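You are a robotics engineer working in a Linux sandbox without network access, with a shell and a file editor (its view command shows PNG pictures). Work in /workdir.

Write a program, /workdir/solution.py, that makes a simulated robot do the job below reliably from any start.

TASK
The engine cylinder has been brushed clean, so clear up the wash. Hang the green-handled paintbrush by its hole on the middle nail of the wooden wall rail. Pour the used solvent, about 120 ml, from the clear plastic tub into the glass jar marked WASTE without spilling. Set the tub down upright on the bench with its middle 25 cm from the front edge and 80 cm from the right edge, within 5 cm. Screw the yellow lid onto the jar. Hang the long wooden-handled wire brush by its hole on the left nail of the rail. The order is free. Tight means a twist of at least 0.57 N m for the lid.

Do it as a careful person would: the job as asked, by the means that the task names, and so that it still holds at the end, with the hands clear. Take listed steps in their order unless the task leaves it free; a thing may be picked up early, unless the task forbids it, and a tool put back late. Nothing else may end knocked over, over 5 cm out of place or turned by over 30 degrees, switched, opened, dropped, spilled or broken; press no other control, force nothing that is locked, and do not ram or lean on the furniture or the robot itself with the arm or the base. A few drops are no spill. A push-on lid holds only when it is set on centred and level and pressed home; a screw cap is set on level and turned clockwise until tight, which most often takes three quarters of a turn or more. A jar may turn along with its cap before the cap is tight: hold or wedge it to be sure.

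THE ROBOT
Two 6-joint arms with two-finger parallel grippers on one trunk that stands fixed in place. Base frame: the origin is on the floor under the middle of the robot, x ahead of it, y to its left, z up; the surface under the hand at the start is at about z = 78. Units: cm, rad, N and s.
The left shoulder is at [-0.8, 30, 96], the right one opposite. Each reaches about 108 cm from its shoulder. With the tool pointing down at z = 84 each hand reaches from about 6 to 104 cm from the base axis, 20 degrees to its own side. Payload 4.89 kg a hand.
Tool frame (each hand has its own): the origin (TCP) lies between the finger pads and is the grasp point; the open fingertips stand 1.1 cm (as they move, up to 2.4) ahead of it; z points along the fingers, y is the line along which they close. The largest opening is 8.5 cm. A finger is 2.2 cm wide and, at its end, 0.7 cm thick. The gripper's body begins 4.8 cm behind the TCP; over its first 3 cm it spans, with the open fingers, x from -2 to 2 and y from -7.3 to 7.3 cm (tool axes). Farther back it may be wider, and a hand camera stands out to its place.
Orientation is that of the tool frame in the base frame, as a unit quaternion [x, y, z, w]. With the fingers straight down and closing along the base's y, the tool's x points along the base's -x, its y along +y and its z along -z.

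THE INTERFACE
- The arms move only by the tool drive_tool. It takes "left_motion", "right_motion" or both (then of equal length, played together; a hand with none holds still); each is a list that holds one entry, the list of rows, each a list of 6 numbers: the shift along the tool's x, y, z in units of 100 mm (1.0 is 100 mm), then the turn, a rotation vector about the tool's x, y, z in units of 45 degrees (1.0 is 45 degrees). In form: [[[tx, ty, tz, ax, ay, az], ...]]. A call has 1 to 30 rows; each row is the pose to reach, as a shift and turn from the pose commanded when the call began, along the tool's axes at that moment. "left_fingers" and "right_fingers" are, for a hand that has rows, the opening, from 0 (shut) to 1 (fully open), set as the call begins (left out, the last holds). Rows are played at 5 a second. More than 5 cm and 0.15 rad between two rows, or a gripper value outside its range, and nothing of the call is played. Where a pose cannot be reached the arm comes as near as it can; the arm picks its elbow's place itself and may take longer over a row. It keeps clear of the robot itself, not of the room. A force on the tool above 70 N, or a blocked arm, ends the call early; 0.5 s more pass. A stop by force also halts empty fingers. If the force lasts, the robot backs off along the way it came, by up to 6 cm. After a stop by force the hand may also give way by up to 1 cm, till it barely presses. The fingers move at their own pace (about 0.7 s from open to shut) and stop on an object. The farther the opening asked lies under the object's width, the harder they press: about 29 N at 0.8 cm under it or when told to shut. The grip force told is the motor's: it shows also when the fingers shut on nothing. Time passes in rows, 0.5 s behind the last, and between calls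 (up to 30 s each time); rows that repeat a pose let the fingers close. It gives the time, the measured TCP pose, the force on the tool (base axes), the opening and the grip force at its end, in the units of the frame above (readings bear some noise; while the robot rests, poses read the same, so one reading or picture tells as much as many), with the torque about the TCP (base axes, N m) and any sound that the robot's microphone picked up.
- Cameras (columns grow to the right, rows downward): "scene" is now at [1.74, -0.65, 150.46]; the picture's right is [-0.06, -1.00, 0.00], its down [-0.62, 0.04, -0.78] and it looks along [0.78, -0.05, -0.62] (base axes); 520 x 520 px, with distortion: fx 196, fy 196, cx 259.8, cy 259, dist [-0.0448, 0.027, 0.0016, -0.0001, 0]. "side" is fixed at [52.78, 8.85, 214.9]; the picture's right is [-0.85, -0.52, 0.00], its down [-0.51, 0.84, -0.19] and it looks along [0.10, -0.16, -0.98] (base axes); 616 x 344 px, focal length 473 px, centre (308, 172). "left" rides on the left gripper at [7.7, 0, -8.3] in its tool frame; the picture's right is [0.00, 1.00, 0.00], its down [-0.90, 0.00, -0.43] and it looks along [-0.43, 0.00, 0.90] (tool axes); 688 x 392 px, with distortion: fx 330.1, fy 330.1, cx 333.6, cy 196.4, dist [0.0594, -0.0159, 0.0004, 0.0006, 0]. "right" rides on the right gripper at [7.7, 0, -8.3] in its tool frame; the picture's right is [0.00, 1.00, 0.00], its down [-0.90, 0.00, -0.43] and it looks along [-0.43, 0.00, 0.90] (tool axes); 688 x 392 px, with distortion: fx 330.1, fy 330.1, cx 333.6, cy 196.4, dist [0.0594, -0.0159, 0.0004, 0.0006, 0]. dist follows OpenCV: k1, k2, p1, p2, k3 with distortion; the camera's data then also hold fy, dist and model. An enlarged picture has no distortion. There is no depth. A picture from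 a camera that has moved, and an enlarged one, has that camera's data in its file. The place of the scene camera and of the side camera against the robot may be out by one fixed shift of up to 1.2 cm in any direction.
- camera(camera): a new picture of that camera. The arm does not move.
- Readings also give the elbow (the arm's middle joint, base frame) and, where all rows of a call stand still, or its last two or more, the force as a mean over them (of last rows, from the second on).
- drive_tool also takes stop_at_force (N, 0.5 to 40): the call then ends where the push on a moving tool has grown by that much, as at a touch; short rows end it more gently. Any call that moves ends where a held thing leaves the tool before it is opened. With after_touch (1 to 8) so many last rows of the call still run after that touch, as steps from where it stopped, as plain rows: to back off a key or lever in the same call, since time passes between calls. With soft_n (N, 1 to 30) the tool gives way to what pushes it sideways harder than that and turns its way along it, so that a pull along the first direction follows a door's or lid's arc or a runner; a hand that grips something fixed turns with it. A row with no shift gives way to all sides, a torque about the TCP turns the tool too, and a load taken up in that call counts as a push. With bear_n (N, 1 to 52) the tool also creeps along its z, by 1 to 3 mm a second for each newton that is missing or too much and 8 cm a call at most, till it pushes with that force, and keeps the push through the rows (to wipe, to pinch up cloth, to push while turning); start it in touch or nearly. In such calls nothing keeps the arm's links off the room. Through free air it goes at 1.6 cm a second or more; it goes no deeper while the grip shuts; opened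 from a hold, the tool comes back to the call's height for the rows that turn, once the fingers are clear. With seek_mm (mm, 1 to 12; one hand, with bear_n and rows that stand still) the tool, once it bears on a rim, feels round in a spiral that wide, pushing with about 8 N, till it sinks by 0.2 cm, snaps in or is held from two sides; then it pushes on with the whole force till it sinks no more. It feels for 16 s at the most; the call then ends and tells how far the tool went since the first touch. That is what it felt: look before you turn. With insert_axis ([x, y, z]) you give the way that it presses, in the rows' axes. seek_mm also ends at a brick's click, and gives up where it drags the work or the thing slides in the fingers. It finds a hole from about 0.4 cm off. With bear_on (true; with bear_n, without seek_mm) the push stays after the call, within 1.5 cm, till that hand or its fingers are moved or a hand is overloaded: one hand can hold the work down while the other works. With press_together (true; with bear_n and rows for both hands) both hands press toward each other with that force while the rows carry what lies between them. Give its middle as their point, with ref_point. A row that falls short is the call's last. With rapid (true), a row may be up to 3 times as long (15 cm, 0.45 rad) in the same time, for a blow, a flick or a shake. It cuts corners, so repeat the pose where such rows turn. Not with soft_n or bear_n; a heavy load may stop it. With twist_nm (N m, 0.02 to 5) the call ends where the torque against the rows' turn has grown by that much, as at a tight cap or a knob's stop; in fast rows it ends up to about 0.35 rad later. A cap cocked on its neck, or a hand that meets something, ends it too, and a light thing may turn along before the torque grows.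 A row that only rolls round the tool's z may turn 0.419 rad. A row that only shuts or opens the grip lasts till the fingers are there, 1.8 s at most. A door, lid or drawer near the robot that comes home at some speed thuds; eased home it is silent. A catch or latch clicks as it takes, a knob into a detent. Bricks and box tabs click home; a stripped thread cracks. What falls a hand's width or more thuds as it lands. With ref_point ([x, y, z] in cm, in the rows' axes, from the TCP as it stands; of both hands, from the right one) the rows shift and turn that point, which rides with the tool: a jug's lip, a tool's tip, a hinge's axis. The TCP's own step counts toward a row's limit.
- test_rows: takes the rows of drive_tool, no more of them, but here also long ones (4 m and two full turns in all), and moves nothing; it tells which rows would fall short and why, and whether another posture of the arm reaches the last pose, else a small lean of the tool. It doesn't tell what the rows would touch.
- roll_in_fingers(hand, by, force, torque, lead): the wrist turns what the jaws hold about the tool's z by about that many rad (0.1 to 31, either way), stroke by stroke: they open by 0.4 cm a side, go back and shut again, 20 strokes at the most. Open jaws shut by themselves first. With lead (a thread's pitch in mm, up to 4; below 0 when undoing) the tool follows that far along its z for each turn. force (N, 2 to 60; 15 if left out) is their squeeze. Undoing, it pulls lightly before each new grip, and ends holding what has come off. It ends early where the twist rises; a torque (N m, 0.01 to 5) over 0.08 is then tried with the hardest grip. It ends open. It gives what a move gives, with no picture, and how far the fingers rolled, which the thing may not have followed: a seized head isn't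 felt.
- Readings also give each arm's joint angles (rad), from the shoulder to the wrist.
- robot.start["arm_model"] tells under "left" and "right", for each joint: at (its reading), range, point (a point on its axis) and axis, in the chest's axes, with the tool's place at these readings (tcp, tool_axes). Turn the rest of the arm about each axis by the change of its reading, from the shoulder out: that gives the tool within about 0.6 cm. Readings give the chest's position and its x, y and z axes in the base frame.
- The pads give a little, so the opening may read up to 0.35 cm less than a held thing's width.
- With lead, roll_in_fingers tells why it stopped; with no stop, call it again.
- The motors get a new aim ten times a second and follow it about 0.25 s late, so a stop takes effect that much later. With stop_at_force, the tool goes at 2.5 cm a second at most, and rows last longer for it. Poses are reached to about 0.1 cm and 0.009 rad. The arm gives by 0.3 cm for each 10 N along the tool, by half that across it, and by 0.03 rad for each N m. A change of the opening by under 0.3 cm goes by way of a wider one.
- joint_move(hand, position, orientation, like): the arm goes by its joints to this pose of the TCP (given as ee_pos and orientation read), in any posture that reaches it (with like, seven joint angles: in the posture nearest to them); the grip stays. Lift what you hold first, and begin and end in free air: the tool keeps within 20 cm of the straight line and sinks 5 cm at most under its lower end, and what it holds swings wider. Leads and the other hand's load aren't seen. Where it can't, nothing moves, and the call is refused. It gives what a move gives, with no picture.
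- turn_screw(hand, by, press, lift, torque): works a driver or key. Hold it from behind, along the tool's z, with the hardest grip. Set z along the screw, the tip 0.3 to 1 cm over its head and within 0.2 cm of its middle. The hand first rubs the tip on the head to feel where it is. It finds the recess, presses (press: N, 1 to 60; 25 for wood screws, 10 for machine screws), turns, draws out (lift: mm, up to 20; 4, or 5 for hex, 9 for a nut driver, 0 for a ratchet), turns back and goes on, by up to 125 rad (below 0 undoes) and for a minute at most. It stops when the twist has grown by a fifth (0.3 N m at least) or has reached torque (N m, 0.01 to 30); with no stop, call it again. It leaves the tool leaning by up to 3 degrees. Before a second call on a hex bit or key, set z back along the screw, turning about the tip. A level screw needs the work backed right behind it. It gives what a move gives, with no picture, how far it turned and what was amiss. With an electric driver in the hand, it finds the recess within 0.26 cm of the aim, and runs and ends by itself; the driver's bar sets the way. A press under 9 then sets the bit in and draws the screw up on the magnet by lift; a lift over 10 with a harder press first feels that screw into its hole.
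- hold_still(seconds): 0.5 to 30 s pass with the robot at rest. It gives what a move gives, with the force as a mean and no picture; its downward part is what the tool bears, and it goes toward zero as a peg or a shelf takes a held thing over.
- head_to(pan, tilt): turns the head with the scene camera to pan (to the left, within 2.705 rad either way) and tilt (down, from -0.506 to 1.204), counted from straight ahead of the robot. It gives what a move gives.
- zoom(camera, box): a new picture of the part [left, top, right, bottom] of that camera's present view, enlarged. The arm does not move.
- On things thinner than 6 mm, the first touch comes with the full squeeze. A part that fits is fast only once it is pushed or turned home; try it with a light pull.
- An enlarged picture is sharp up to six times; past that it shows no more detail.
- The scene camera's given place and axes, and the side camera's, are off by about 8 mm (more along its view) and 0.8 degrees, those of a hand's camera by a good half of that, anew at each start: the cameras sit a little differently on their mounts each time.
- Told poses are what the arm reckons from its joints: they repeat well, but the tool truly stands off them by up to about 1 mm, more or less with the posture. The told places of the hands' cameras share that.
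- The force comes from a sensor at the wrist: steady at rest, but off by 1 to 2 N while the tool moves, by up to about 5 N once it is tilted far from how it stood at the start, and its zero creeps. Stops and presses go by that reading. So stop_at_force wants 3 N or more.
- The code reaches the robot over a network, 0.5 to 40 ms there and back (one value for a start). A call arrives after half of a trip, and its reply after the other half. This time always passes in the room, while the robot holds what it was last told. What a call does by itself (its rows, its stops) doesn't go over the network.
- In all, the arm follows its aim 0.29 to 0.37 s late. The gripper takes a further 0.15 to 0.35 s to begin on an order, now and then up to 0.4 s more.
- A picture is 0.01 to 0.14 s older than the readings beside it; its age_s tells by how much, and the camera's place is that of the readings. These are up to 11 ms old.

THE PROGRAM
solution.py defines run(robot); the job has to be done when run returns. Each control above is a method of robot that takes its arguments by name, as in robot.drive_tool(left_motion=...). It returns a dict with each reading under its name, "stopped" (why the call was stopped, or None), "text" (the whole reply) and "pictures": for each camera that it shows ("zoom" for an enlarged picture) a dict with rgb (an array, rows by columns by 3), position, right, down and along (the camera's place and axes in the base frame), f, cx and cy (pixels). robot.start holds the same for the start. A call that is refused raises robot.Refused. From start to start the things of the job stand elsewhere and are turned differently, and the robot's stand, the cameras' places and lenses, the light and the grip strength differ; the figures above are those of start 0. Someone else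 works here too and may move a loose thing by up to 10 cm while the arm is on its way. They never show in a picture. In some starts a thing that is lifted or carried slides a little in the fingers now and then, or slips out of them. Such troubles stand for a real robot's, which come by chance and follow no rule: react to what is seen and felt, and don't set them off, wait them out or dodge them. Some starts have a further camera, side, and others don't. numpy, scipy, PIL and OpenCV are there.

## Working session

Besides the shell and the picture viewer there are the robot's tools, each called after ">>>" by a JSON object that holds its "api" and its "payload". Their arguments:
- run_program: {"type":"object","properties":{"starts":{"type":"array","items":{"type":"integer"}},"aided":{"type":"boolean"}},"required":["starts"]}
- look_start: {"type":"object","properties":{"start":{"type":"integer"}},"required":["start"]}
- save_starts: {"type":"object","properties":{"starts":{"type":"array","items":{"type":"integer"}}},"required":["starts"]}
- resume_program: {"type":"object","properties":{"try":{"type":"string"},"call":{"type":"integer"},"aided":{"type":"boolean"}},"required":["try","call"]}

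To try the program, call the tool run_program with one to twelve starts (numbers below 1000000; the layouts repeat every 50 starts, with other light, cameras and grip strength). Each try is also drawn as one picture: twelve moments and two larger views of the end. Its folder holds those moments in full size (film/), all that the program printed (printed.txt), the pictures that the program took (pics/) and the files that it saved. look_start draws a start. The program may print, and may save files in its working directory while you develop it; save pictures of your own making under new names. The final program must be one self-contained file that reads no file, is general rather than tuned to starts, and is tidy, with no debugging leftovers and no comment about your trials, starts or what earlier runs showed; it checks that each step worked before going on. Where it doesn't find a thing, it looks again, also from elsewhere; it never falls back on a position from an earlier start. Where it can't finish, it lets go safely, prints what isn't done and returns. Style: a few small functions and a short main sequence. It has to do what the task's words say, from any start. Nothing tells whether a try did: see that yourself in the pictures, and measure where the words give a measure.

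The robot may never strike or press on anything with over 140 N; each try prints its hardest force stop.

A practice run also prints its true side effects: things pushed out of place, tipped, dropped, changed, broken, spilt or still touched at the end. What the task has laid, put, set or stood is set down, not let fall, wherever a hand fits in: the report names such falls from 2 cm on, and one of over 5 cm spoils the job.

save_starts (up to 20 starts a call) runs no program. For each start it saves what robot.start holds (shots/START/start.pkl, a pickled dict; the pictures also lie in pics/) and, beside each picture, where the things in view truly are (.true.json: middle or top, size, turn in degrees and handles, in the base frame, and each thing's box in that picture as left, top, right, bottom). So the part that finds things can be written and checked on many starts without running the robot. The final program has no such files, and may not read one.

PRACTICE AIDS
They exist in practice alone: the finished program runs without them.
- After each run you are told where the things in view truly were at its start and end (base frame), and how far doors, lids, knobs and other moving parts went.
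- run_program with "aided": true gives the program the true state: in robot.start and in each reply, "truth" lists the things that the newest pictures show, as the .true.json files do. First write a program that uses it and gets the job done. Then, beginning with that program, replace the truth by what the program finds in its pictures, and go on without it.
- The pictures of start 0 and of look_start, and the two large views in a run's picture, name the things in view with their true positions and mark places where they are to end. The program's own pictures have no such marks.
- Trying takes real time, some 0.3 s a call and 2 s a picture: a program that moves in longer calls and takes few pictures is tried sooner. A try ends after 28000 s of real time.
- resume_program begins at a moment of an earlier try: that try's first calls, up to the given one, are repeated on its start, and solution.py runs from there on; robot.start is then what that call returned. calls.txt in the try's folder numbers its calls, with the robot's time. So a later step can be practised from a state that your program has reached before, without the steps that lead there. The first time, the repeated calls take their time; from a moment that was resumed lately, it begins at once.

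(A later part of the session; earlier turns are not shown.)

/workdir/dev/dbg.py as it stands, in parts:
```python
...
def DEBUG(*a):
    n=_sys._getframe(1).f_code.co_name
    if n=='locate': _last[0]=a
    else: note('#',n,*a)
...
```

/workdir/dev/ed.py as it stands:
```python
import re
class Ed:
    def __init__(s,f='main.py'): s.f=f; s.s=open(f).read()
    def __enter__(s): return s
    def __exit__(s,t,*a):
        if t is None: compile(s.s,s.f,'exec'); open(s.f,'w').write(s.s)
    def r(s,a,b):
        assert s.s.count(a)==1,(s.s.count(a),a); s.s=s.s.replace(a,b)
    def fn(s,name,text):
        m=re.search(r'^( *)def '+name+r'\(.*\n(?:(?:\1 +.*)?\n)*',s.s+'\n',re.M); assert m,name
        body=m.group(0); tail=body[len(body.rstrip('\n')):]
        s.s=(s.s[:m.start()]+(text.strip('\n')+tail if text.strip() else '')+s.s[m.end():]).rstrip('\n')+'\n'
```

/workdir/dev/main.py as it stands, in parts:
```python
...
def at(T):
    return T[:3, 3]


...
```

```bash
cd /workdir/dev; cat ev.sh f.sh; ./ev.sh 041s99 80
```

```text
#!/bin/bash
# events: troubles with context
grep -B${2:-3} -E 'PRINT (Trouble|Could)' /workdir/runs/${1/s/_start}/log.txt | sed 's/locate //; s/  */ /g; s/stopped in row [0-9]* (.* hand): //; s/the force on the tool changed by as much.*/touch/; s/; the commanded.*//; s/(.inhand., array(/h/; s/,//g; s/ Mz [-0-9.]*//; s/PRINT Trouble with/!/; s/the [a-z]* arm did not get through//' | grep -v '^--' | cut -c1-130
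#!/bin/bash
# f.sh 034s12 from to : compact log lines of calls from..to
awk -F'[][]' -v a=$2 -v b=$3 '$2>=a&&$2<=b' /workdir/runs/${1/s/_start}/log.txt | sed 's/locate //; s/  */ /g; s/stopped in row [0-9]* ([a-z]* hand): //; s/the force on the tool changed by as much.*/touch/; s/; the commanded.*//; s/(.inhand., array(/h/; s/))$//; s/,//g; s/ Mz [-0-9.]*//; s/ t [0-9.]*//; s/PRINT Trouble with/!/; s/the [a-z]* arm did not get through//; s/the held thing left the tool/LEFT/' | cut -c1-${4:-120}
[18] . r 22 t 42.50 [39.91 -23.72 117.39] F [0.1 0.0 -0.4] gap 8.53 0.00
[20] . r 16 t 46.50 [44.03 -53.01 120.05] F [0.0 0.7 -0.1] gap 8.53 0.00
[21] . r 3 t 47.90 [44.03 -53.01 120.05] F [-0.2 0.2 0.2] gap 8.53 0.10
[23] . r 14 t 51.50 [38.98 -29.93 120.0] F [0.1 0.0 -0.1] gap 8.53 0.10
[24] . r 3 t 52.80 [38.99 -29.94 120.0] F [0.1 -0.3 0.3] gap 8.53 0.10
[25] jar 45 c 0.77 ok [ 57.06 -36.56 90.4 ] err [-0.24 0.04]
[26] . r 12 t 56.00 [54.11 -36.11 111.45] F [0.1 0.4 0.3] gap 8.53 0.00
[27] . r 3 t 57.20 [54.1 -36.1 111.45] F [-0.3 0.0 0.0] gap 8.53 0.00
[28] jar 13 c 0.79 ok [ 57.12 -36.62 90.4 ] err [-0.17 -0.02]
[29] . r 12 t 60.40 [38.98 -29.93 120.01] F [0.1 0.0 -0.3] gap 8.53 0.10
[30] . r 3 t 61.70 [38.99 -29.93 120.01] F [0.2 0.1 -0.2] gap 8.53 0.10
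[31] paintbrush 45 c 0.56 ok [ 82.49 -20.21 84.1 ] err [0.1 0.12 3. ] 0.56 0.47
[32] . r 22 t 67.80 [79.48 -20.56 107.68] F [0.3 -0.1 0.4] gap 8.53 0.10
[33] . r 3 t 69.10 [79.48 -20.56 107.68] F [-0.4 -0.3 0.2] gap 8.53 0.10
[34] paintbrush 13 c 0.84 ok [ 82.13 -20.36 84.1 ] err [-0.11 -0.13 -0. ] 0.84 0.60
[35] . r 26 t 75.50 [42.04 -57.98 122.07] F [0.1 0.3 0.2] gap 8.53 0.00
[36] . l 30 t 82.20 [44.72 -16.22 104.37] F [0.5 0.6 0.2] gap 8.53 0.00
[37] . l 6 t 84.10 [44.8 -17.71 104.01] F [0.5 0.6 0.3] gap 8.53 0.00
[38] . l 5 t 85.80 [44.83 -17.72 99.0] F [-0.1 0.2 0.2] gap 8.53 0.00
[39] lid 13 c 0.91 ok [ 46.88 -19.69 79.4 ] err [-0.12 0.31]
[40] . l 6 t 87.80 [46.84 -19.66 99.42] F [-0.1 1.0 0.6] gap 8.53 0.10
[42] . l 22 t 93.00 [40.8 -10.55 99.42] F [0.4 0.1 0.9] gap 8.53 0.00
[44] . l 30 t 99.70 [40.8 -10.56 99.43] F [-0.2 0.9 0.4] gap 8.53 0.10
[45] . l 9 t 102.20 [40.8 -10.56 99.44] F [0.0 0.8 0.5] gap 8.53 0.00
[47] . l 22 t 107.40 [42.37 -13.02 117.38] F [0.3 0.6 0.2] gap 8.53 0.00
[49] . l 23 t 112.80 [41.93 31.97 119.99] F [0.0 0.1 0.4] gap 8.53 0.00
[50] . l 3 t 114.10 [41.93 31.97 119.99] F [-0.1 0.1 0.5] gap 8.53 0.00
[52] . l 23 t 119.60 [38.99 29.86 120.03] F [0.5 0.2 -0.1] gap 8.53 0.00
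[53] . l 3 t 120.90 [38.99 29.86 120.03] F [0.7 0.0 0.1] gap 8.53 0.10
[54] wire brush 45 c 0.71 ok [50.78 26.69 81.4 ] err [-0.22 -0.21 -0.5 ] 0.71 0.65 0.42
[55] . l 8 t 124.90 [47.73 26.81 118.95] F [-0.3 0.5 0.5] gap 8.53 0.10
[56] . l 3 t 126.20 [47.73 26.82 118.95] F [-0.3 0.6 0.7] gap 8.53 0.00
[57] wire brush 13 c 0.78 ok [51.07 26.78 81.4 ] err [ 0.07 -0.12 -0.5 ] 0.78 0.71 0.43
[58] . l 29 t 134.40 [65.97 12.02 127.97] F [-0.2 4.5 -2.3] gap 8.53 0.00
[59] . l 3 t 135.70 [65.97 12.02 127.98] F [0.0 4.9 -2.1] gap 8.53 0.00
[60] # survey [107.42 2.78 129.85] [51.62 5.12 78. ]
[61] . l 30 t 142.50 [41.99 57.97 122.06] F [-0.2 0.0 -0.2] gap 8.53 0.00
[61] STEP the paintbrush
[62] . l 30 t 149.20 [85.6 -0.11 137.73] F [-0.5 4.2 -2.7] gap 8.53 0.10
[63] . l 4 t 150.70 [85.73 -0.21 137.72] F [0.0 4.4 -2.8] gap 8.53 0.00
[64] # sight 0.67 1.09
[65] . l 7 t 153.70 [85.75 5.75 137.75] F [-0.4 3.8 -3.0] gap 8.53 0.10
[66] # sight 0.71 1.11
[67] # hangs 0.00
[68] . l 30 t 161.30 [41.95 57.98 121.95] F [0.2 -0.1 0.2] gap 8.53 0.10
[69] . l 2 t 162.40 [41.95 57.98 121.95] F [0.1 0.0 0.3] gap 8.53 0.00
[70] . r 26 t 168.40 [79.17 -20.68 107.71] F [0.2 -0.1 0.7] gap 8.53 0.00
[71] . r 3 t 169.70 [79.16 -20.68 107.71] F [0.0 -0.1 0.1] gap 8.53 0.10
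[72] paintbrush 13 c 0.84 ok [ 82.17 -20.31 84.1 ] err [-0.08 -0.08 -0. ] 0.84 0.59
[73] . r 14 t 173.70 [83.59 -18.34 93.09] F [0.0 0.3 0.4] gap 2.96 0.00
[74] . r 17 t 177.80 [83.58 -18.34 86.13] F [0.3 0.2 0.7] gap 2.96 0.00
[75] . r 1 t 178.70 [83.58 -18.34 86.13] F [0.2 -0.1 0.9] gap 2.96 0.20
[76] . r 4 t 180.80 [83.58 -18.34 86.13] F [0.5 -0.5 0.1] gap 1.48 21.20
[77] ~ pale bristled brush [84.3 -17.4 87.1] 54.00 0 h[-1.18 -0.08 2.01]))
[77] . r 9 t 183.30 [83.56 -18.31 89.11] F [0.3 0.1 0.0] gap 1.48 21.50
[78] ~ pale bristled brush [84.0 -17.8 101.8] 54.00 4 h[-0.67 -0.04 2.18]))
[78] . r 10 t 186.00 [83.58 -18.32 103.98] F [0.5 0.2 -0.2] gap 1.36 21.60
[79] ~ pale bristled brush [57.6 -2.9 101.7] 0.00 7 h[-0.57 0.02 2.26]))
[79] . r 18 t 190.30 [57.03 -2.92 103.96] F [0.5 -0.2 -0.1] gap 1.33 22.40
[80] ~ pale bristled brush [57.6 -2.9 90.3] 0.00 7 h[-0.54 -0.01 2.29]))
[80] . r 8 t 192.60 [57.06 -2.89 92.59] F [0.8 -0.2 -0.4] gap 1.33 22.00
[81] ~ pale bristled brush [57.7 -2.9 83.3] 0.00 7 h[-0.64 -0.04 2.23]))
[81] . r 16 t 196.50 [57.06 -2.86 85.53] F [0.2 -0.4 -0.1] gap 1.33 21.10
[82] ~ pale bristled brush [57.6 -2.8 79.2] 0.00 4 h[-0.57 0.06 2.24]))
[82] . r 30 t 203.30 [57.02 -2.86 81.44] F [0.0 0.2 -0.1] gap 1.33 22.00 !! touch
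[83] . r 4 t 205.20 [57.05 -2.86 81.42] F [0.3 0.4 0.4] gap 3.83 0.10
[84] . r 17 t 209.30 [57.02 -2.87 86.4] F [0.2 0.1 -0.1] gap 3.83 0.20
[85] . r 11 t 212.20 [57.01 -2.86 103.92] F [0.0 -0.1 0.0] gap 3.83 0.00
[86] . r 28 t 218.60 [42.12 -58.01 121.98] F [0.1 -0.1 0.3] gap 3.83 0.00
[87] . l 30 t 225.30 [57.23 -2.89 103.96] F [-0.1 0.3 0.7] gap 8.53 0.10
[88] . l 1 t 226.20 [57.23 -2.88 103.97] F [-0.2 0.3 1.0] gap 8.53 0.10
[89] . l 7 t 228.30 [57.39 -2.93 94.71] F [0.2 0.1 0.7] gap 8.53 0.00
[90] paintbrush 13 c 0.87 ok [53.94 -3.06 78.6 ] err [-0.16 -0.13 -0.5 ] 0.67 0.87
[91] . l 3 t 230.10 [56.62 -3.08 94.71] F [-0.2 0.3 1.1] gap 8.53 0.00
[92] paintbrush 13 c 0.87 ok [54. -3.06 78.6 ] err [-0.1 -0.13 -0.5 ] 0.67 0.87
[93] . l 7 t 232.70 [56.72 -3.09 87.7] F [0.1 -0.3 1.0] gap 3.04 0.10
[94] ~ pale bristled brush [58.4 -8.5 78.6] -1.00 0 h[-1.9  -5.41 1.91]))
[94] . l 17 t 236.80 [56.73 -3.1 80.73] F [0.4 0.2 0.8] gap 3.04 0.00
[95] . l 1 t 237.70 [56.73 -3.1 80.74] F [0.4 0.5 0.5] gap 3.04 0.10
[96] . l 4 t 239.80 [56.73 -3.1 80.74] F [0.5 0.4 0.6] gap 0.00 15.50
[96] ! the paintbrush: the grip missed
[97] . r 5 t 241.50 [42.12 -58.01 121.98] F [0.5 -0.2 0.2] gap 3.83 0.00
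[98] . l 4 t 243.00 [56.73 -3.1 80.74] F [0.4 0.3 0.8] gap 0.00 16.00
[99] . l 14 t 246.50 [56.66 -3.09 104.0] F [0.1 0.3 0.6] gap 0.00 15.90
[100] . l 30 t 253.20 [42.11 57.98 122.03] F [0.4 0.3 0.3] gap 0.00 16.20
[101] . l 1 t 254.10 [42.11 57.97 122.03] F [0.3 0.2 0.2] gap 0.00 15.80
[102] . l 30 t 260.80 [85.51 -0.23 137.84] F [-0.2 4.2 -2.8] gap 0.00 16.50
[103] . l 4 t 262.40 [85.62 -0.42 137.86] F [-0.1 4.2 -2.4] gap 0.00 16.10
[104] # sight 0.68 1.09
[105] . l 7 t 265.30 [85.81 5.79 137.68] F [-0.4 4.4 -2.2] gap 0.00 15.90
[106] # sight 0.71 1.09
[107] # hangs 0.00
[108] . l 30 t 272.90 [42.24 58.11 121.83] F [0.2 0.3 0.3] gap 0.00 15.90
[109] . l 2 t 273.90 [42.24 58.1 121.83] F [-0.1 0.1 0.1] gap 0.00 16.30
[110] . r 27 t 280.10 [51.37 -4.43 103.92] F [0.5 -0.4 0.3] gap 8.47 0.10
[111] . r 3 t 281.40 [51.35 -4.43 102.2] F [0.3 0.1 0.6] gap 8.47 0.10
[112] paintbrush 13 c 0.85 ok [54.75 -8.44 78.6 ] err [-0.15 -0.03 -0.5 ] 0.75 0.85
[113] . r 3 t 283.10 [51.34 -4.47 103.93] F [0.4 0.2 0.3] gap 8.47 0.00
[114] . r 7 t 285.10 [52.02 -9.57 104.0] F [0.2 -0.1 0.4] gap 8.47 0.10
[115] . r 3 t 286.40 [52.01 -9.57 102.16] F [0.4 0.0 0.8] gap 8.47 0.00
[116] paintbrush 13 c 0.85 ok [54.81 -8.44 78.6 ] err [-0.09 0. 0. ] 0.75 0.85
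[117] . r 3 t 288.20 [51.99 -9.57 103.96] F [0.5 0.0 0.1] gap 8.47 0.00
[118] . r 26 t 294.20 [42.09 -58.07 122.0] F [0.6 0.2 0.5] gap 8.47 0.00
[119] . l 30 t 300.90 [57.41 -8.47 104.02] F [0.0 -0.5 0.4] gap 8.53 0.10
[120] . l 3 t 302.20 [57.38 -8.45 104.05] F [-0.1 -0.1 0.6] gap 8.53 0.00
[121] . l 7 t 304.30 [57.54 -8.49 94.68] F [0.3 0.1 0.7] gap 8.53 0.00
[122] paintbrush 13 c 0.87 ok [54.75 -8.56 78.6 ] err [-0.15 -0.12 0. ] 0.67 0.87
[123] . l 7 t 306.90 [57.53 -8.6 87.71] F [0.2 0.0 1.1] gap 3.04 0.00
[124] . l 17 t 311.00 [57.53 -8.6 80.64] F [0.3 0.1 1.2] gap 3.04 0.10
[125] . l 1 t 311.90 [57.53 -8.6 80.66] F [0.6 0.2 0.8] gap 3.04 0.10
[126] . l 4 t 313.80 [57.53 -8.6 80.66] F [0.4 0.4 0.9] gap 1.48 21.70
[127] ~ pale bristled brush [58.4 -8.6 81.6] 0.00 0 h[-1.11 0.03 1.98]))
[127] . l 9 t 316.30 [57.54 -8.61 83.7] F [0.3 0.3 0.1] gap 1.48 21.70
[128] ~ pale bristled brush [54.7 -8.7 78.6] -1.00 0
[128] . l 13 t 318.50 [57.58 -8.62 96.2] F [0.9 -0.3 -0.4] gap 0.00 17.90 !! the held thing left the tool
[128] ! the paintbrush:  (the held thing left the tool
[129] . r 5 t 320.20 [42.08 -58.05 122.0] F [0.3 0.1 0.6] gap 8.47 0.10
[130] . l 4 t 321.70 [57.52 -8.62 96.21] F [0.0 0.6 0.3] gap 0.00 17.70
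[131] . l 6 t 323.60 [57.47 -8.64 104.04] F [0.1 -0.4 0.0] gap 0.00 17.40
[132] . l 30 t 330.30 [41.8 58.03 121.88] F [-0.4 0.3 0.2] gap 0.00 17.60
[133] . l 3 t 331.60 [41.8 58.02 121.88] F [-0.4 0.0 0.1] gap 0.00 18.00
[134] . l 30 t 338.40 [85.69 0.01 137.93] F [-0.3 4.3 -2.7] gap 0.00 17.90
[135] . l 4 t 339.90 [85.77 -0.17 137.89] F [0.0 4.9 -2.0] gap 0.00 17.80
[136] # sight 0.66 1.09
[137] . l 7 t 342.80 [85.82 5.81 137.7] F [0.0 3.9 -2.2] gap 0.00 17.20
[138] # sight 0.70 1.09
[139] # hangs 0.00
[140] . l 30 t 350.40 [42.0 57.91 121.92] F [0.6 -0.4 0.4] gap 0.00 18.40
[141] . l 2 t 351.50 [42.01 57.91 121.92] F [0.6 0.1 0.4] gap 0.00 18.10
[142] . r 26 t 357.40 [52.05 -9.67 104.04] F [0.3 -0.2 0.1] gap 8.47 0.00
[143] . r 3 t 358.70 [52.05 -9.65 102.29] F [0.3 0.0 0.1] gap 8.47 0.00
[144] paintbrush 13 c 0.86 ok [51.06 -8.69 78.6 ] err [-0.14 -0.02 0.5 ] 0.75 0.86
[145] . r 3 t 360.40 [52.05 -9.65 104.07] F [0.1 0.3 0.0] gap 8.47 0.10
[146] . r 6 t 362.30 [48.37 -9.85 104.1] F [0.7 -0.2 -0.3] gap 8.47 0.20
[147] . r 3 t 363.60 [48.39 -9.84 102.26] F [0.8 -0.4 0.4] gap 8.47 0.20
[148] paintbrush 13 c 0.85 ok [51.06 -8.69 78.6 ] err [-0.14 -0.02 0.5 ] 0.75 0.85
[149] . r 3 t 365.40 [48.37 -9.84 104.09] F [0.8 0.0 -0.2] gap 8.47 0.00
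[150] . r 25 t 371.10 [42.09 -58.03 122.0] F [0.9 -0.1 0.2] gap 8.47 0.00
[151] . l 30 t 377.90 [53.83 -8.77 103.98] F [0.4 0.2 0.6] gap 8.47 0.10
[152] . l 3 t 379.20 [53.84 -8.76 104.0] F [0.5 0.1 0.4] gap 8.47 0.10
[153] . l 7 t 381.30 [53.87 -8.77 94.65] F [-0.2 0.1 0.7] gap 8.47 0.10
[154] paintbrush 13 c 0.87 ok [51.06 -8.81 78.6 ] err [-0.14 -0.14 0.5 ] 0.67 0.87
[155] . l 7 t 383.80 [53.86 -8.92 87.7] F [-0.2 0.3 1.1] gap 2.99 0.00
[156] . l 17 t 387.90 [53.89 -8.93 80.68] F [0.1 -0.1 0.9] gap 2.99 0.00
[157] . l 1 t 388.80 [53.9 -8.93 80.7] F [0.0 0.1 1.0] gap 2.99 0.10
[158] . l 4 t 390.70 [53.89 -8.93 80.69] F [0.1 0.0 0.9] gap 1.48 21.90
[159] . l 9 t 393.30 [53.89 -8.93 83.68] F [0.1 0.3 -0.3] gap 0.00 17.30 !! the held thing left the tool
[159] ! the paintbrush:  (the held thing left the tool
[160] . r 5 t 395.00 [42.1 -58.03 122.0] F [0.2 -0.1 0.4] gap 8.47 0.00
[161] . l 4 t 396.50 [53.89 -8.93 83.67] F [0.3 0.1 0.2] gap 0.00 17.60
[162] . l 13 t 399.80 [53.88 -8.88 104.04] F [-0.2 0.4 0.1] gap 0.00 17.70
[163] . l 30 t 406.50 [41.89 58.08 121.8] F [0.3 0.1 0.6] gap 0.00 17.70
[164] . l 3 t 407.80 [41.89 58.09 121.8] F [0.3 0.0 0.4] gap 0.00 17.50
[165] . l 30 t 414.60 [85.79 0.14 137.85] F [-0.4 4.4 -2.6] gap 0.00 17.00
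[166] . l 4 t 416.10 [85.9 -0.08 137.84] F [-0.5 4.7 -2.5] gap 0.00 17.40
[167] # sight 0.67 1.09
[168] . l 7 t 418.90 [85.77 5.82 137.7] F [-0.2 4.0 -2.5] gap 0.00 17.50
[169] # sight 0.74 1.09
[170] # hangs 0.00
[171] . l 30 t 426.50 [41.85 57.84 121.96] F [0.0 0.8 0.3] gap 0.00 18.00
[172] . l 2 t 427.60 [41.85 57.83 121.95] F [0.4 0.6 0.3] gap 0.00 16.70
[173] . r 25 t 433.30 [48.42 -9.93 104.11] F [0.1 -0.4 -0.1] gap 8.47 0.00
[174] . r 3 t 434.60 [48.25 -9.93 102.15] F [0.0 0.2 0.4] gap 8.47 0.10
[175] paintbrush 13 c 0.85 ok [50.81 -8.94 78.6 ] err [-0.19 -0.04 0. ] 0.75 0.85
[176] . r 3 t 436.30 [48.25 -9.95 103.97] F [0.7 -0.2 -0.4] gap 8.47 0.00
[177] . r 25 t 442.00 [41.99 -58.07 121.92] F [0.5 -0.3 0.0] gap 8.47 0.10
[178] . l 30 t 448.80 [53.63 -8.92 104.14] F [-0.2 -0.1 0.3] gap 8.53 0.00
[179] . l 3 t 450.10 [53.64 -8.9 104.16] F [-0.1 0.7 0.1] gap 8.53 0.20
[180] . l 7 t 452.20 [53.53 -9.03 94.67] F [0.0 0.2 0.2] gap 8.53 0.10
[181] paintbrush 13 c 0.87 ok [50.81 -9. 78.6 ] err [-0.19 -0.13 -0.5 ] 0.67 0.87
[182] . l 7 t 454.80 [53.52 -9.11 87.72] F [-0.2 0.1 0.7] gap 3.04 0.10
[183] . l 17 t 458.90 [53.51 -9.1 80.68] F [0.4 -0.1 0.5] gap 3.04 0.10
[184] . l 1 t 459.80 [53.51 -9.1 80.69] F [0.5 -0.1 0.6] gap 3.04 0.00
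[185] . l 4 t 461.60 [53.51 -9.1 80.69] F [0.5 0.3 0.7] gap 1.48 21.50
[186] ~ pale bristled brush [54.4 -9.1 81.6] 1.00 0 h[-1.12 0.03 1.96]))
[186] . l 9 t 464.10 [53.53 -9.11 83.68] F [0.3 -0.6 -0.1] gap 1.48 21.50
[187] ~ pale bristled brush [54.0 -9.1 78.6] 0.00 0
[187] . l 13 t 466.10 [53.54 -9.09 94.02] F [0.7 0.2 0.3] gap 0.00 16.10 !! the held thing left the tool
[187] ! the paintbrush:  (the held thing left the tool
```

```bash
cd /workdir/dev; ls ../ ; ls ../runs 2>/dev/null | tail -15; for d in ../*/041_*; do echo $d; grep -E '# (tighten|thread|hangs)|PRINT' $d/log.txt | cut -c1-200; done
```

```text
dev
pics
runs
shots
solution.py
start0
036_start62
037_start52
038_start52
039_start52
040_start52
041_start103
041_start113
041_start115
041_start12
041_start122
041_start128
041_start141
041_start144
041_start86
041_start99
../runs/041_start103
[67] # hangs 0.00
[92] PRINT Trouble with the paintbrush: the fingers met something on their way down
[101] # hangs 0.00
[135] # thread [ 2.47  0.06 -0.48] [6.2  0.12 2.75] [-0.09 -9.15  1.14]
[142] # hangs 1.00
[149] # hangs 0.00
[176] # thread [ 2.47 -0.05 -0.49] [ 6.28  0.23 -0.05] [-0.12 -6.96  2.04]
[183] # hangs 1.00
[329] # tighten 5.08 [0.6  0.59 0.65 0.66 0.7  0.69 0.69 0.7  0.74 0.76 0.74 0.73 0.74 0.75]
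[333] PRINT The wash is cleared up.
../runs/041_start113
[67] # hangs 0.00
[99] # thread [ 2.76  0.03 -0.52] [6.46 0.08 2.96] [ -0.06 -10.43   0.67]
[106] # hangs 1.00
[114] # hangs 0.00
[144] # thread [ 2.28  0.01 -0.46] [6.36 0.08 1.43] [ -0.06 -10.16   0.67]
[151] # hangs 1.00
[274] # tighten 4.72 [0.11 0.1  0.11 0.09 0.1  0.36 0.49 0.6  0.63 0.73 0.74 0.72 0.76 0.79]
[278] PRINT The wash is cleared up.
../runs/041_start115
[67] # hangs 0.00
[96] # thread [ 2.51 -0.04 -0.4 ] [6.48 0.03 2.99] [ -0.03 -10.58   0.3 ]
[103] # hangs 1.00
[111] # hangs 0.00
[140] # thread [ 2.55 -0.   -0.42] [ 6.42 -0.01  0.13] [ 0.01 -8.18 -0.12]
[147] # hangs 1.00
[275] # tighten 4.84 [0.1  0.1  0.28 0.48 0.49 0.61 0.68 0.71 0.74 0.76 0.74 0.74 0.69 0.75]
[279] PRINT The wash is cleared up.
../runs/041_start12
[67] # hangs 0.00
[96] # thread [ 2.59 -0.03 -0.49] [6.97 0.03 3.16] [ -0.02 -11.44   0.24]
[103] # hangs 1.00
[111] # hangs 0.01
[142] # thread [ 2.32 -0.06 -0.42] [ 6.32 -0.01  1.42] [  0.01 -10.25  -0.12]
[149] # hangs 1.00
[271] # tighten 4.80 [0.09 0.08 0.09 0.1  0.11 0.08 0.08 0.19 0.46 0.59 0.59 0.7  0.76 0.82]
[275] PRINT The wash is cleared up.
../runs/041_start122
[69] # hangs 0.00
[101] # thread [ 2.29  0.   -0.44] [ 6.43 -0.01  2.91] [  0.01 -10.17  -0.13]
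[108] # hangs 1.00
[116] # hangs 0.00
[144] # thread [ 2.48  0.01 -0.46] [6.46 0.12 0.13] [-0.08 -8.14  1.08]
[151] # hangs 1.00
[280] # tighten 5.60 [0.17 0.19 0.18 0.24 0.23 0.31 0.35 0.23 0.37 0.38 0.37 0.4  0.41 0.38]
[281] PRINT Trouble with the lid: the right arm did not get through (a pose was out of reach)
[318] # tighten 0.56 [0.   0.24 0.48 0.51 0.55 0.57 0.56 0.59 0.56 0.54 0.59]
[357] # tighten 0.20 [ 0.2  -0.07  0.56  0.69  0.76  0.81]
[362] PRINT The wash is cleared up.
../runs/041_start128
[66] # hangs 0.00
[98] # thread [ 2.71  0.03 -0.41] [6.44 0.01 2.73] [-0.01 -8.55  0.09]
[105] # hangs 1.00
[113] # hangs 0.00
[141] # thread [ 2.53 -0.05 -0.44] [ 6.48  0.11 -0.04] [-0.06 -6.69  0.99]
[148] # hangs 1.00
[281] # tighten 4.72 [0.06 0.07 0.06 0.06 0.07 0.29 0.37 0.5  0.56 0.55 0.43 0.48 0.16 0.58]
[332] # tighten 0.40 [0.2  0.27 0.61 0.62 0.62 0.68 0.58 0.68 0.55 0.71 0.65]
[337] PRINT The wash is cleared up.
../runs/041_start141
[67] # hangs 0.00
[96] # thread [ 2.28  0.01 -0.32] [6.39 0.09 2.97] [ -0.07 -10.69   0.75]
[103] # hangs 1.00
[111] # hangs 0.00
[143] # thread [ 2.47  0.01 -0.42] [6.54 0.04 1.05] [-0.02 -6.52  0.31]
[150] # hangs 1.00
[291] # tighten 5.04 [0.62 0.63 0.64 0.67 0.59 0.71 0.72 0.7  0.76 0.7  0.71 0.68 0.68 0.74]
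[295] PRINT The wash is cleared up.
../runs/041_start144
[67] # hangs 0.00
[95] # thread [ 2.56 -0.02 -0.46] [7.04 0.16 2.59] [-0.07 -6.08  1.29]
[102] # hangs 1.00
[110] # hangs 0.00
[139] # thread [ 2.38  0.02 -0.44] [6.85 0.14 0.  ] [-0.06 -6.22  1.16]
[146] # hangs 1.00
[266] # tighten 4.60 [0.12 0.08 0.11 0.1  0.09 0.1  0.1  0.1  0.42 0.54 0.58 0.72 0.77 0.78]
[270] PRINT The wash is cleared up.
../runs/041_start86
[66] # hangs 0.00
[97] # thread [ 2.57 -0.03 -0.43] [6.64 0.01 2.97] [ -0.01 -10.31   0.09]
[104] # hangs 1.00
[112] # hangs 0.00
[140] # thread [ 2.57 -0.06 -0.48] [ 6.37 -0.    0.3 ] [ 0.   -9.77 -0.  ]
[147] # hangs 1.00
[287] # tighten 5.00 [0.49 0.49 0.53 0.61 0.58 0.61 0.7  0.65 0.77 0.73 0.68 0.72 0.7  0.71]
[291] PRINT The wash is cleared up.
../runs/041_start99
[67] # hangs 0.00
[96] PRINT Trouble with the paintbrush: the grip missed
[107] # hangs 0.00
[128] PRINT Trouble with the paintbrush: the left arm did not get through (stopped in row 9 (left hand): the held thing left the tool; the commanded pose is now the measured one)
[139] # hangs 0.00
[159] PRINT Trouble with the paintbrush: the left arm did not get through (stopped in row 9 (left hand): the held thing left the tool; the commanded pose is now the measured one)
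[170] # hangs 0.00
[187] PRINT Trouble with the paintbrush: the left arm did not get through (stopped in row 8 (left hand): the held thing left the tool; the commanded pose is now the measured one)
[198] # hangs 0.00
[230] # thread [ 2.31  0.   -0.42] [6.83 0.08 2.36] [-0.03 -4.28  0.7 ]
[237] # hangs 1.00
[245] # hangs 0.02
[275] # thread [-0.83  0.07  0.33] [ 5.63  0.13 -2.94] [ 0.23 22.28  1.18]
[289] # thread [ 1.82 -0.08 -0.26] [ 5.96  0.07 -1.91] [ 0.06 11.42  0.62]
[296] # hangs 1.00
[433] # tighten 4.68 [0.12 0.1  0.08 0.11 0.1  0.09 0.37 0.49 0.55 0.58 0.63 0.72 0.77 0.84]
[437] PRINT The wash is cleared up.
```

```bash
cd /workdir/dev; ./f.sh 041s103 76 122 140 | grep -v '\. [lr] .*gap 8.53 0.[0-9]*$'; echo; ./f.sh 041s122 262 284 150
```

```text
[76] ~ pale bristled brush [84.3 -7.4 87.0] 54.00 0 h[-1.23 0.04 2.14]
[76] . r 9 [83.6 -8.4 89.14] F [0.2 -0.5 -0.3] gap 1.49 28.60
[77] ~ pale bristled brush [84.3 -7.4 101.9] 54.00 0 h[-1.22 0.03 2.1 ]
[77] . r 10 [83.61 -8.4 104.01] F [-0.5 -0.3 -0.8] gap 1.49 28.70
[78] ~ pale bristled brush [58.3 14.9 101.9] 0.00 1 h[-1.24 0.04 2.13]
[78] . r 20 [57.05 14.85 104.02] F [-0.6 0.3 -0.8] gap 1.49 28.70
[79] ~ pale bristled brush [58.3 14.9 90.5] 0.00 0 h[-1.24 0.04 2.09]
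[79] . r 8 [57.06 14.86 92.59] F [1.0 -0.4 -0.4] gap 1.49 28.90
[80] ~ pale bristled brush [58.3 14.9 83.4] 0.00 0 h[-1.22 -0.  2.17]
[80] . r 16 [57.08 14.9 85.57] F [-0.4 -0.4 0.1] gap 1.49 29.30
[81] ~ pale bristled brush [58.3 14.9 79.0] 0.00 0 h[-1.26 0.04 2.09]
[81] . r 30 [57.04 14.86 81.09] F [-0.6 -0.5 -0.7] gap 1.49 28.60
[82] . r 8 [57.0 14.84 80.74] F [0.0 0.1 0.5] gap 1.49 28.60 !! touch
[83] . r 4 [57.03 14.93 80.72] F [-0.6 -0.5 0.4] gap 3.97 0.00
[84] . r 17 [57.07 14.9 85.74] F [-0.4 -0.6 0.1] gap 3.97 0.00
[85] . r 12 [57.06 14.89 103.98] F [0.3 -0.8 -0.1] gap 3.97 0.00
[86] . r 30 [42.22 -57.25 121.8] F [-0.5 -0.2 -0.5] gap 3.97 0.10
[87] . r 5 [42.05 -58.01 121.98] F [0.0 -0.3 0.3] gap 3.97 0.10
[90] paintbrush 13 c 0.88 ok [54.62 14.88 78.6 ] err [-0.18 -0.09 0.5 ] 0.66 0.88
[91] . l 7 [57.36 14.9 87.68] F [0.4 0.3 -0.1] gap 3.05 0.10
[92] ~ pale bristled brush [66.6 12.1 78.8] -2.00 3 h[-9.44 -2.84 1.32]
[92] . l 17 [57.38 14.89 81.29] F [0.0 0.4 0.9] gap 3.05 0.00 !! touch
[92] ! the paintbrush: the fingers met something on their way down
[93] . r 5 [42.04 -58.01 121.98] F [-0.5 -0.4 0.9] gap 3.97 0.10
[94] . l 14 [57.41 14.93 103.99] F [0.2 0.0 -0.7] gap 3.05 0.10
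[95] . l 24 [42.25 58.18 121.96] F [0.6 -0.3 -0.4] gap 3.05 0.00
[96] . l 30 [85.26 9.69 137.55] F [1.7 -0.4 -0.7] gap 3.05 0.00
[97] . l 1 [85.26 9.69 137.55] F [1.7 -0.4 -0.5] gap 3.05 0.00
[98] # sight 0.74 1.05
[99] . l 7 [85.34 15.89 137.57] F [1.7 0.0 -0.9] gap 3.05 0.10
[100] # sight 0.77 1.07
[101] # hangs 0.00
[102] . l 29 [42.13 58.12 122.0] F [0.5 -0.1 -0.5] gap 3.05 0.10
[105] paintbrush 13 c 0.81 ok [63.06 12.12 78.6 ] err [-0.04 -0.07 0.5 ] 0.77 0.81
[109] paintbrush 13 c 0.86 ok [63. 12.13 78.6 ] err [-0.1 -0.09 0. ] 0.75 0.86
[113] paintbrush 13 c 0.88 ok [63. 12.13 78.6 ] err [-0.1 -0.06 0.5 ] 0.66 0.88
[114] . l 7 [65.62 11.98 87.61] F [0.4 0.5 -0.4] gap 2.97 0.10
[115] . l 17 [65.67 11.98 80.58] F [0.4 0.0 -0.8] gap 2.97 0.00
[116] . l 1 [65.67 11.98 80.59] F [0.3 -0.3 -0.6] gap 2.97 0.10
[117] . l 4 [65.67 11.98 80.59] F [0.3 0.0 -0.6] gap 1.51 29.00
[118] ~ pale bristled brush [66.6 12.0 81.6] -1.00 0 h[-1.18 0.07 1.83]
[118] . l 9 [65.66 11.97 83.57] F [0.2 0.3 -1.2] gap 1.51 28.50
[119] ~ pale bristled brush [66.7 12.0 102.1] -1.00 0 h[-1.25 0.  1.82]
[119] . l 13 [65.69 12.04 104.07] F [0.5 0.0 -0.8] gap 1.51 28.90
[120] ~ pale bristled brush [63.1 28.0 116.0] -1.00 0 h[-1.23 -0.02 1.9 ]
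[120] . l 13 [62.12 28.06 118.04] F [0.4 0.0 -1.1] gap 1.51 28.80
[121] ~ pale bristled brush [74.3 18.3 125.1] 113.00 64 h[-1.27 0.07 1.86]
[121] . l 30 [72.87 17.37 126.57] F [1.6 0.4 -1.5] gap 1.51 28.80
[122] ~ pale bristled brush [77.4 14.8 127.4] 124.00 80 h[-1.2  0.1  1.89]
[122] . l 13 [75.57 14.66 128.69] F [1.5 -0.1 -1.3] gap 1.51 28.90

[262] . r 2 [67.56 -4.1 94.08] F [0.2 0.3 28.1] gap 5.71 9.00
[263] . r 4 [67.57 -4.12 94.02] F [-1.6 0.0 41.1] gap 5.84 15.30
[264] . r 3 [67.56 -4.11 93.97] F [-2.0 -0.3 48.9] gap 5.97 20.20
[265] . r 2 [67.57 -4.09 93.96] F [-3.0 -0.6 52.2] gap 6.04 22.10
[266] . r 1 [67.54 -4.07 93.96] F [-5.0 -0.6 56.6] gap 5.97 23.30
[267] . r 2 [67.57 -4.07 93.9] F [-3.8 -2.1 55.2] gap 6.11 23.10
[268] . r 1 [67.58 -4.07 93.92] F [-4.3 -1.1 60.2] gap 6.04 26.10
[269] . r 2 [67.62 -4.07 93.93] F [-2.9 1.1 58.3] gap 6.01 25.10
[270] . r 2 [67.58 -3.98 93.95] F [-1.9 1.3 57.8] gap 6.01 23.50
[271] . r 2 [67.73 -4.01 93.95] F [-0.5 1.6 55.9] gap 6.04 23.60
[272] . r 1 [67.67 -3.98 93.96] F [-0.1 1.4 60.3] gap 5.87 23.30
[273] . r 2 [67.75 -4.0 93.93] F [1.0 0.9 57.4] gap 6.04 23.40
[274] . r 2 [67.73 -3.98 93.92] F [0.9 1.1 58.3] gap 6.04 23.30
[275] . r 2 [67.74 -3.99 93.92] F [1.6 1.9 57.7] gap 6.04 23.80
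[276] . r 2 [67.8 -4.02 93.91] F [1.6 0.7 59.3] gap 6.04 24.50
[277] . r 2 [67.81 -4.04 93.91] F [2.0 1.6 59.5] gap 6.07 25.50
[278] . r 2 [67.79 -4.04 93.92] F [2.6 -1.6 57.5] gap 6.04 23.30
[279] . r 7 [67.51 -4.23 94.08] F [5.1 0.3 22.7] gap 5.68 7.20
[280] . r 4 [67.55 -4.21 94.17] F [-1.0 0.1 -0.5] gap 8.48 0.00
[280] # tighten 5.60 [0.17 0.19 0.18 0.24 0.23 0.31 0.35 0.23 0.37 0.38 0.37 0.4 0.41 0.38]
[281] . r 7 [67.15 -4.33 100.94] F [-1.1 0.1 -0.3] gap 8.48 0.10
[281] ! the lid:  (a pose was out of reach)
[282] . r 4 [67.15 -4.34 104.01] F [-1.9 0.4 0.1] gap 8.48 0.10
[283] . r 30 [45.52 -50.03 119.45] F [-1.0 0.3 0.1] gap 8.48 0.00
[284] . r 13 [41.83 -57.85 122.1] F [-1.0 0.8 0.2] gap 8.48 0.00
```

```bash
cd /workdir/dev; python3 - <<'E'
from ed import Ed
with Ed() as e:
    e.r("norm(at(self.pose) - at(self.aim)) > 3:","norm(at(self.pose) - at(self.aim)) > 4.5:")
    e.r('''up to seven times; tells whether it worked."""
    for _ in range(7):''','''up to ten times; tells whether it worked."""
    for _ in range(10):''')
E
cat > mk.sh <<'E'
#!/bin/bash
grep -v '^ *DEBUG(' /workdir/dev/main.py > /workdir/solution.py; python3 -m py_compile /workdir/solution.py && grep -c -E 'DEBUG|TRUTH' /workdir/solution.py
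E
chmod +x mk.sh; cat main.py dbg.py > ../solution.py; python3 -m py_compile ../solution.py
```

```text
(no output)
```

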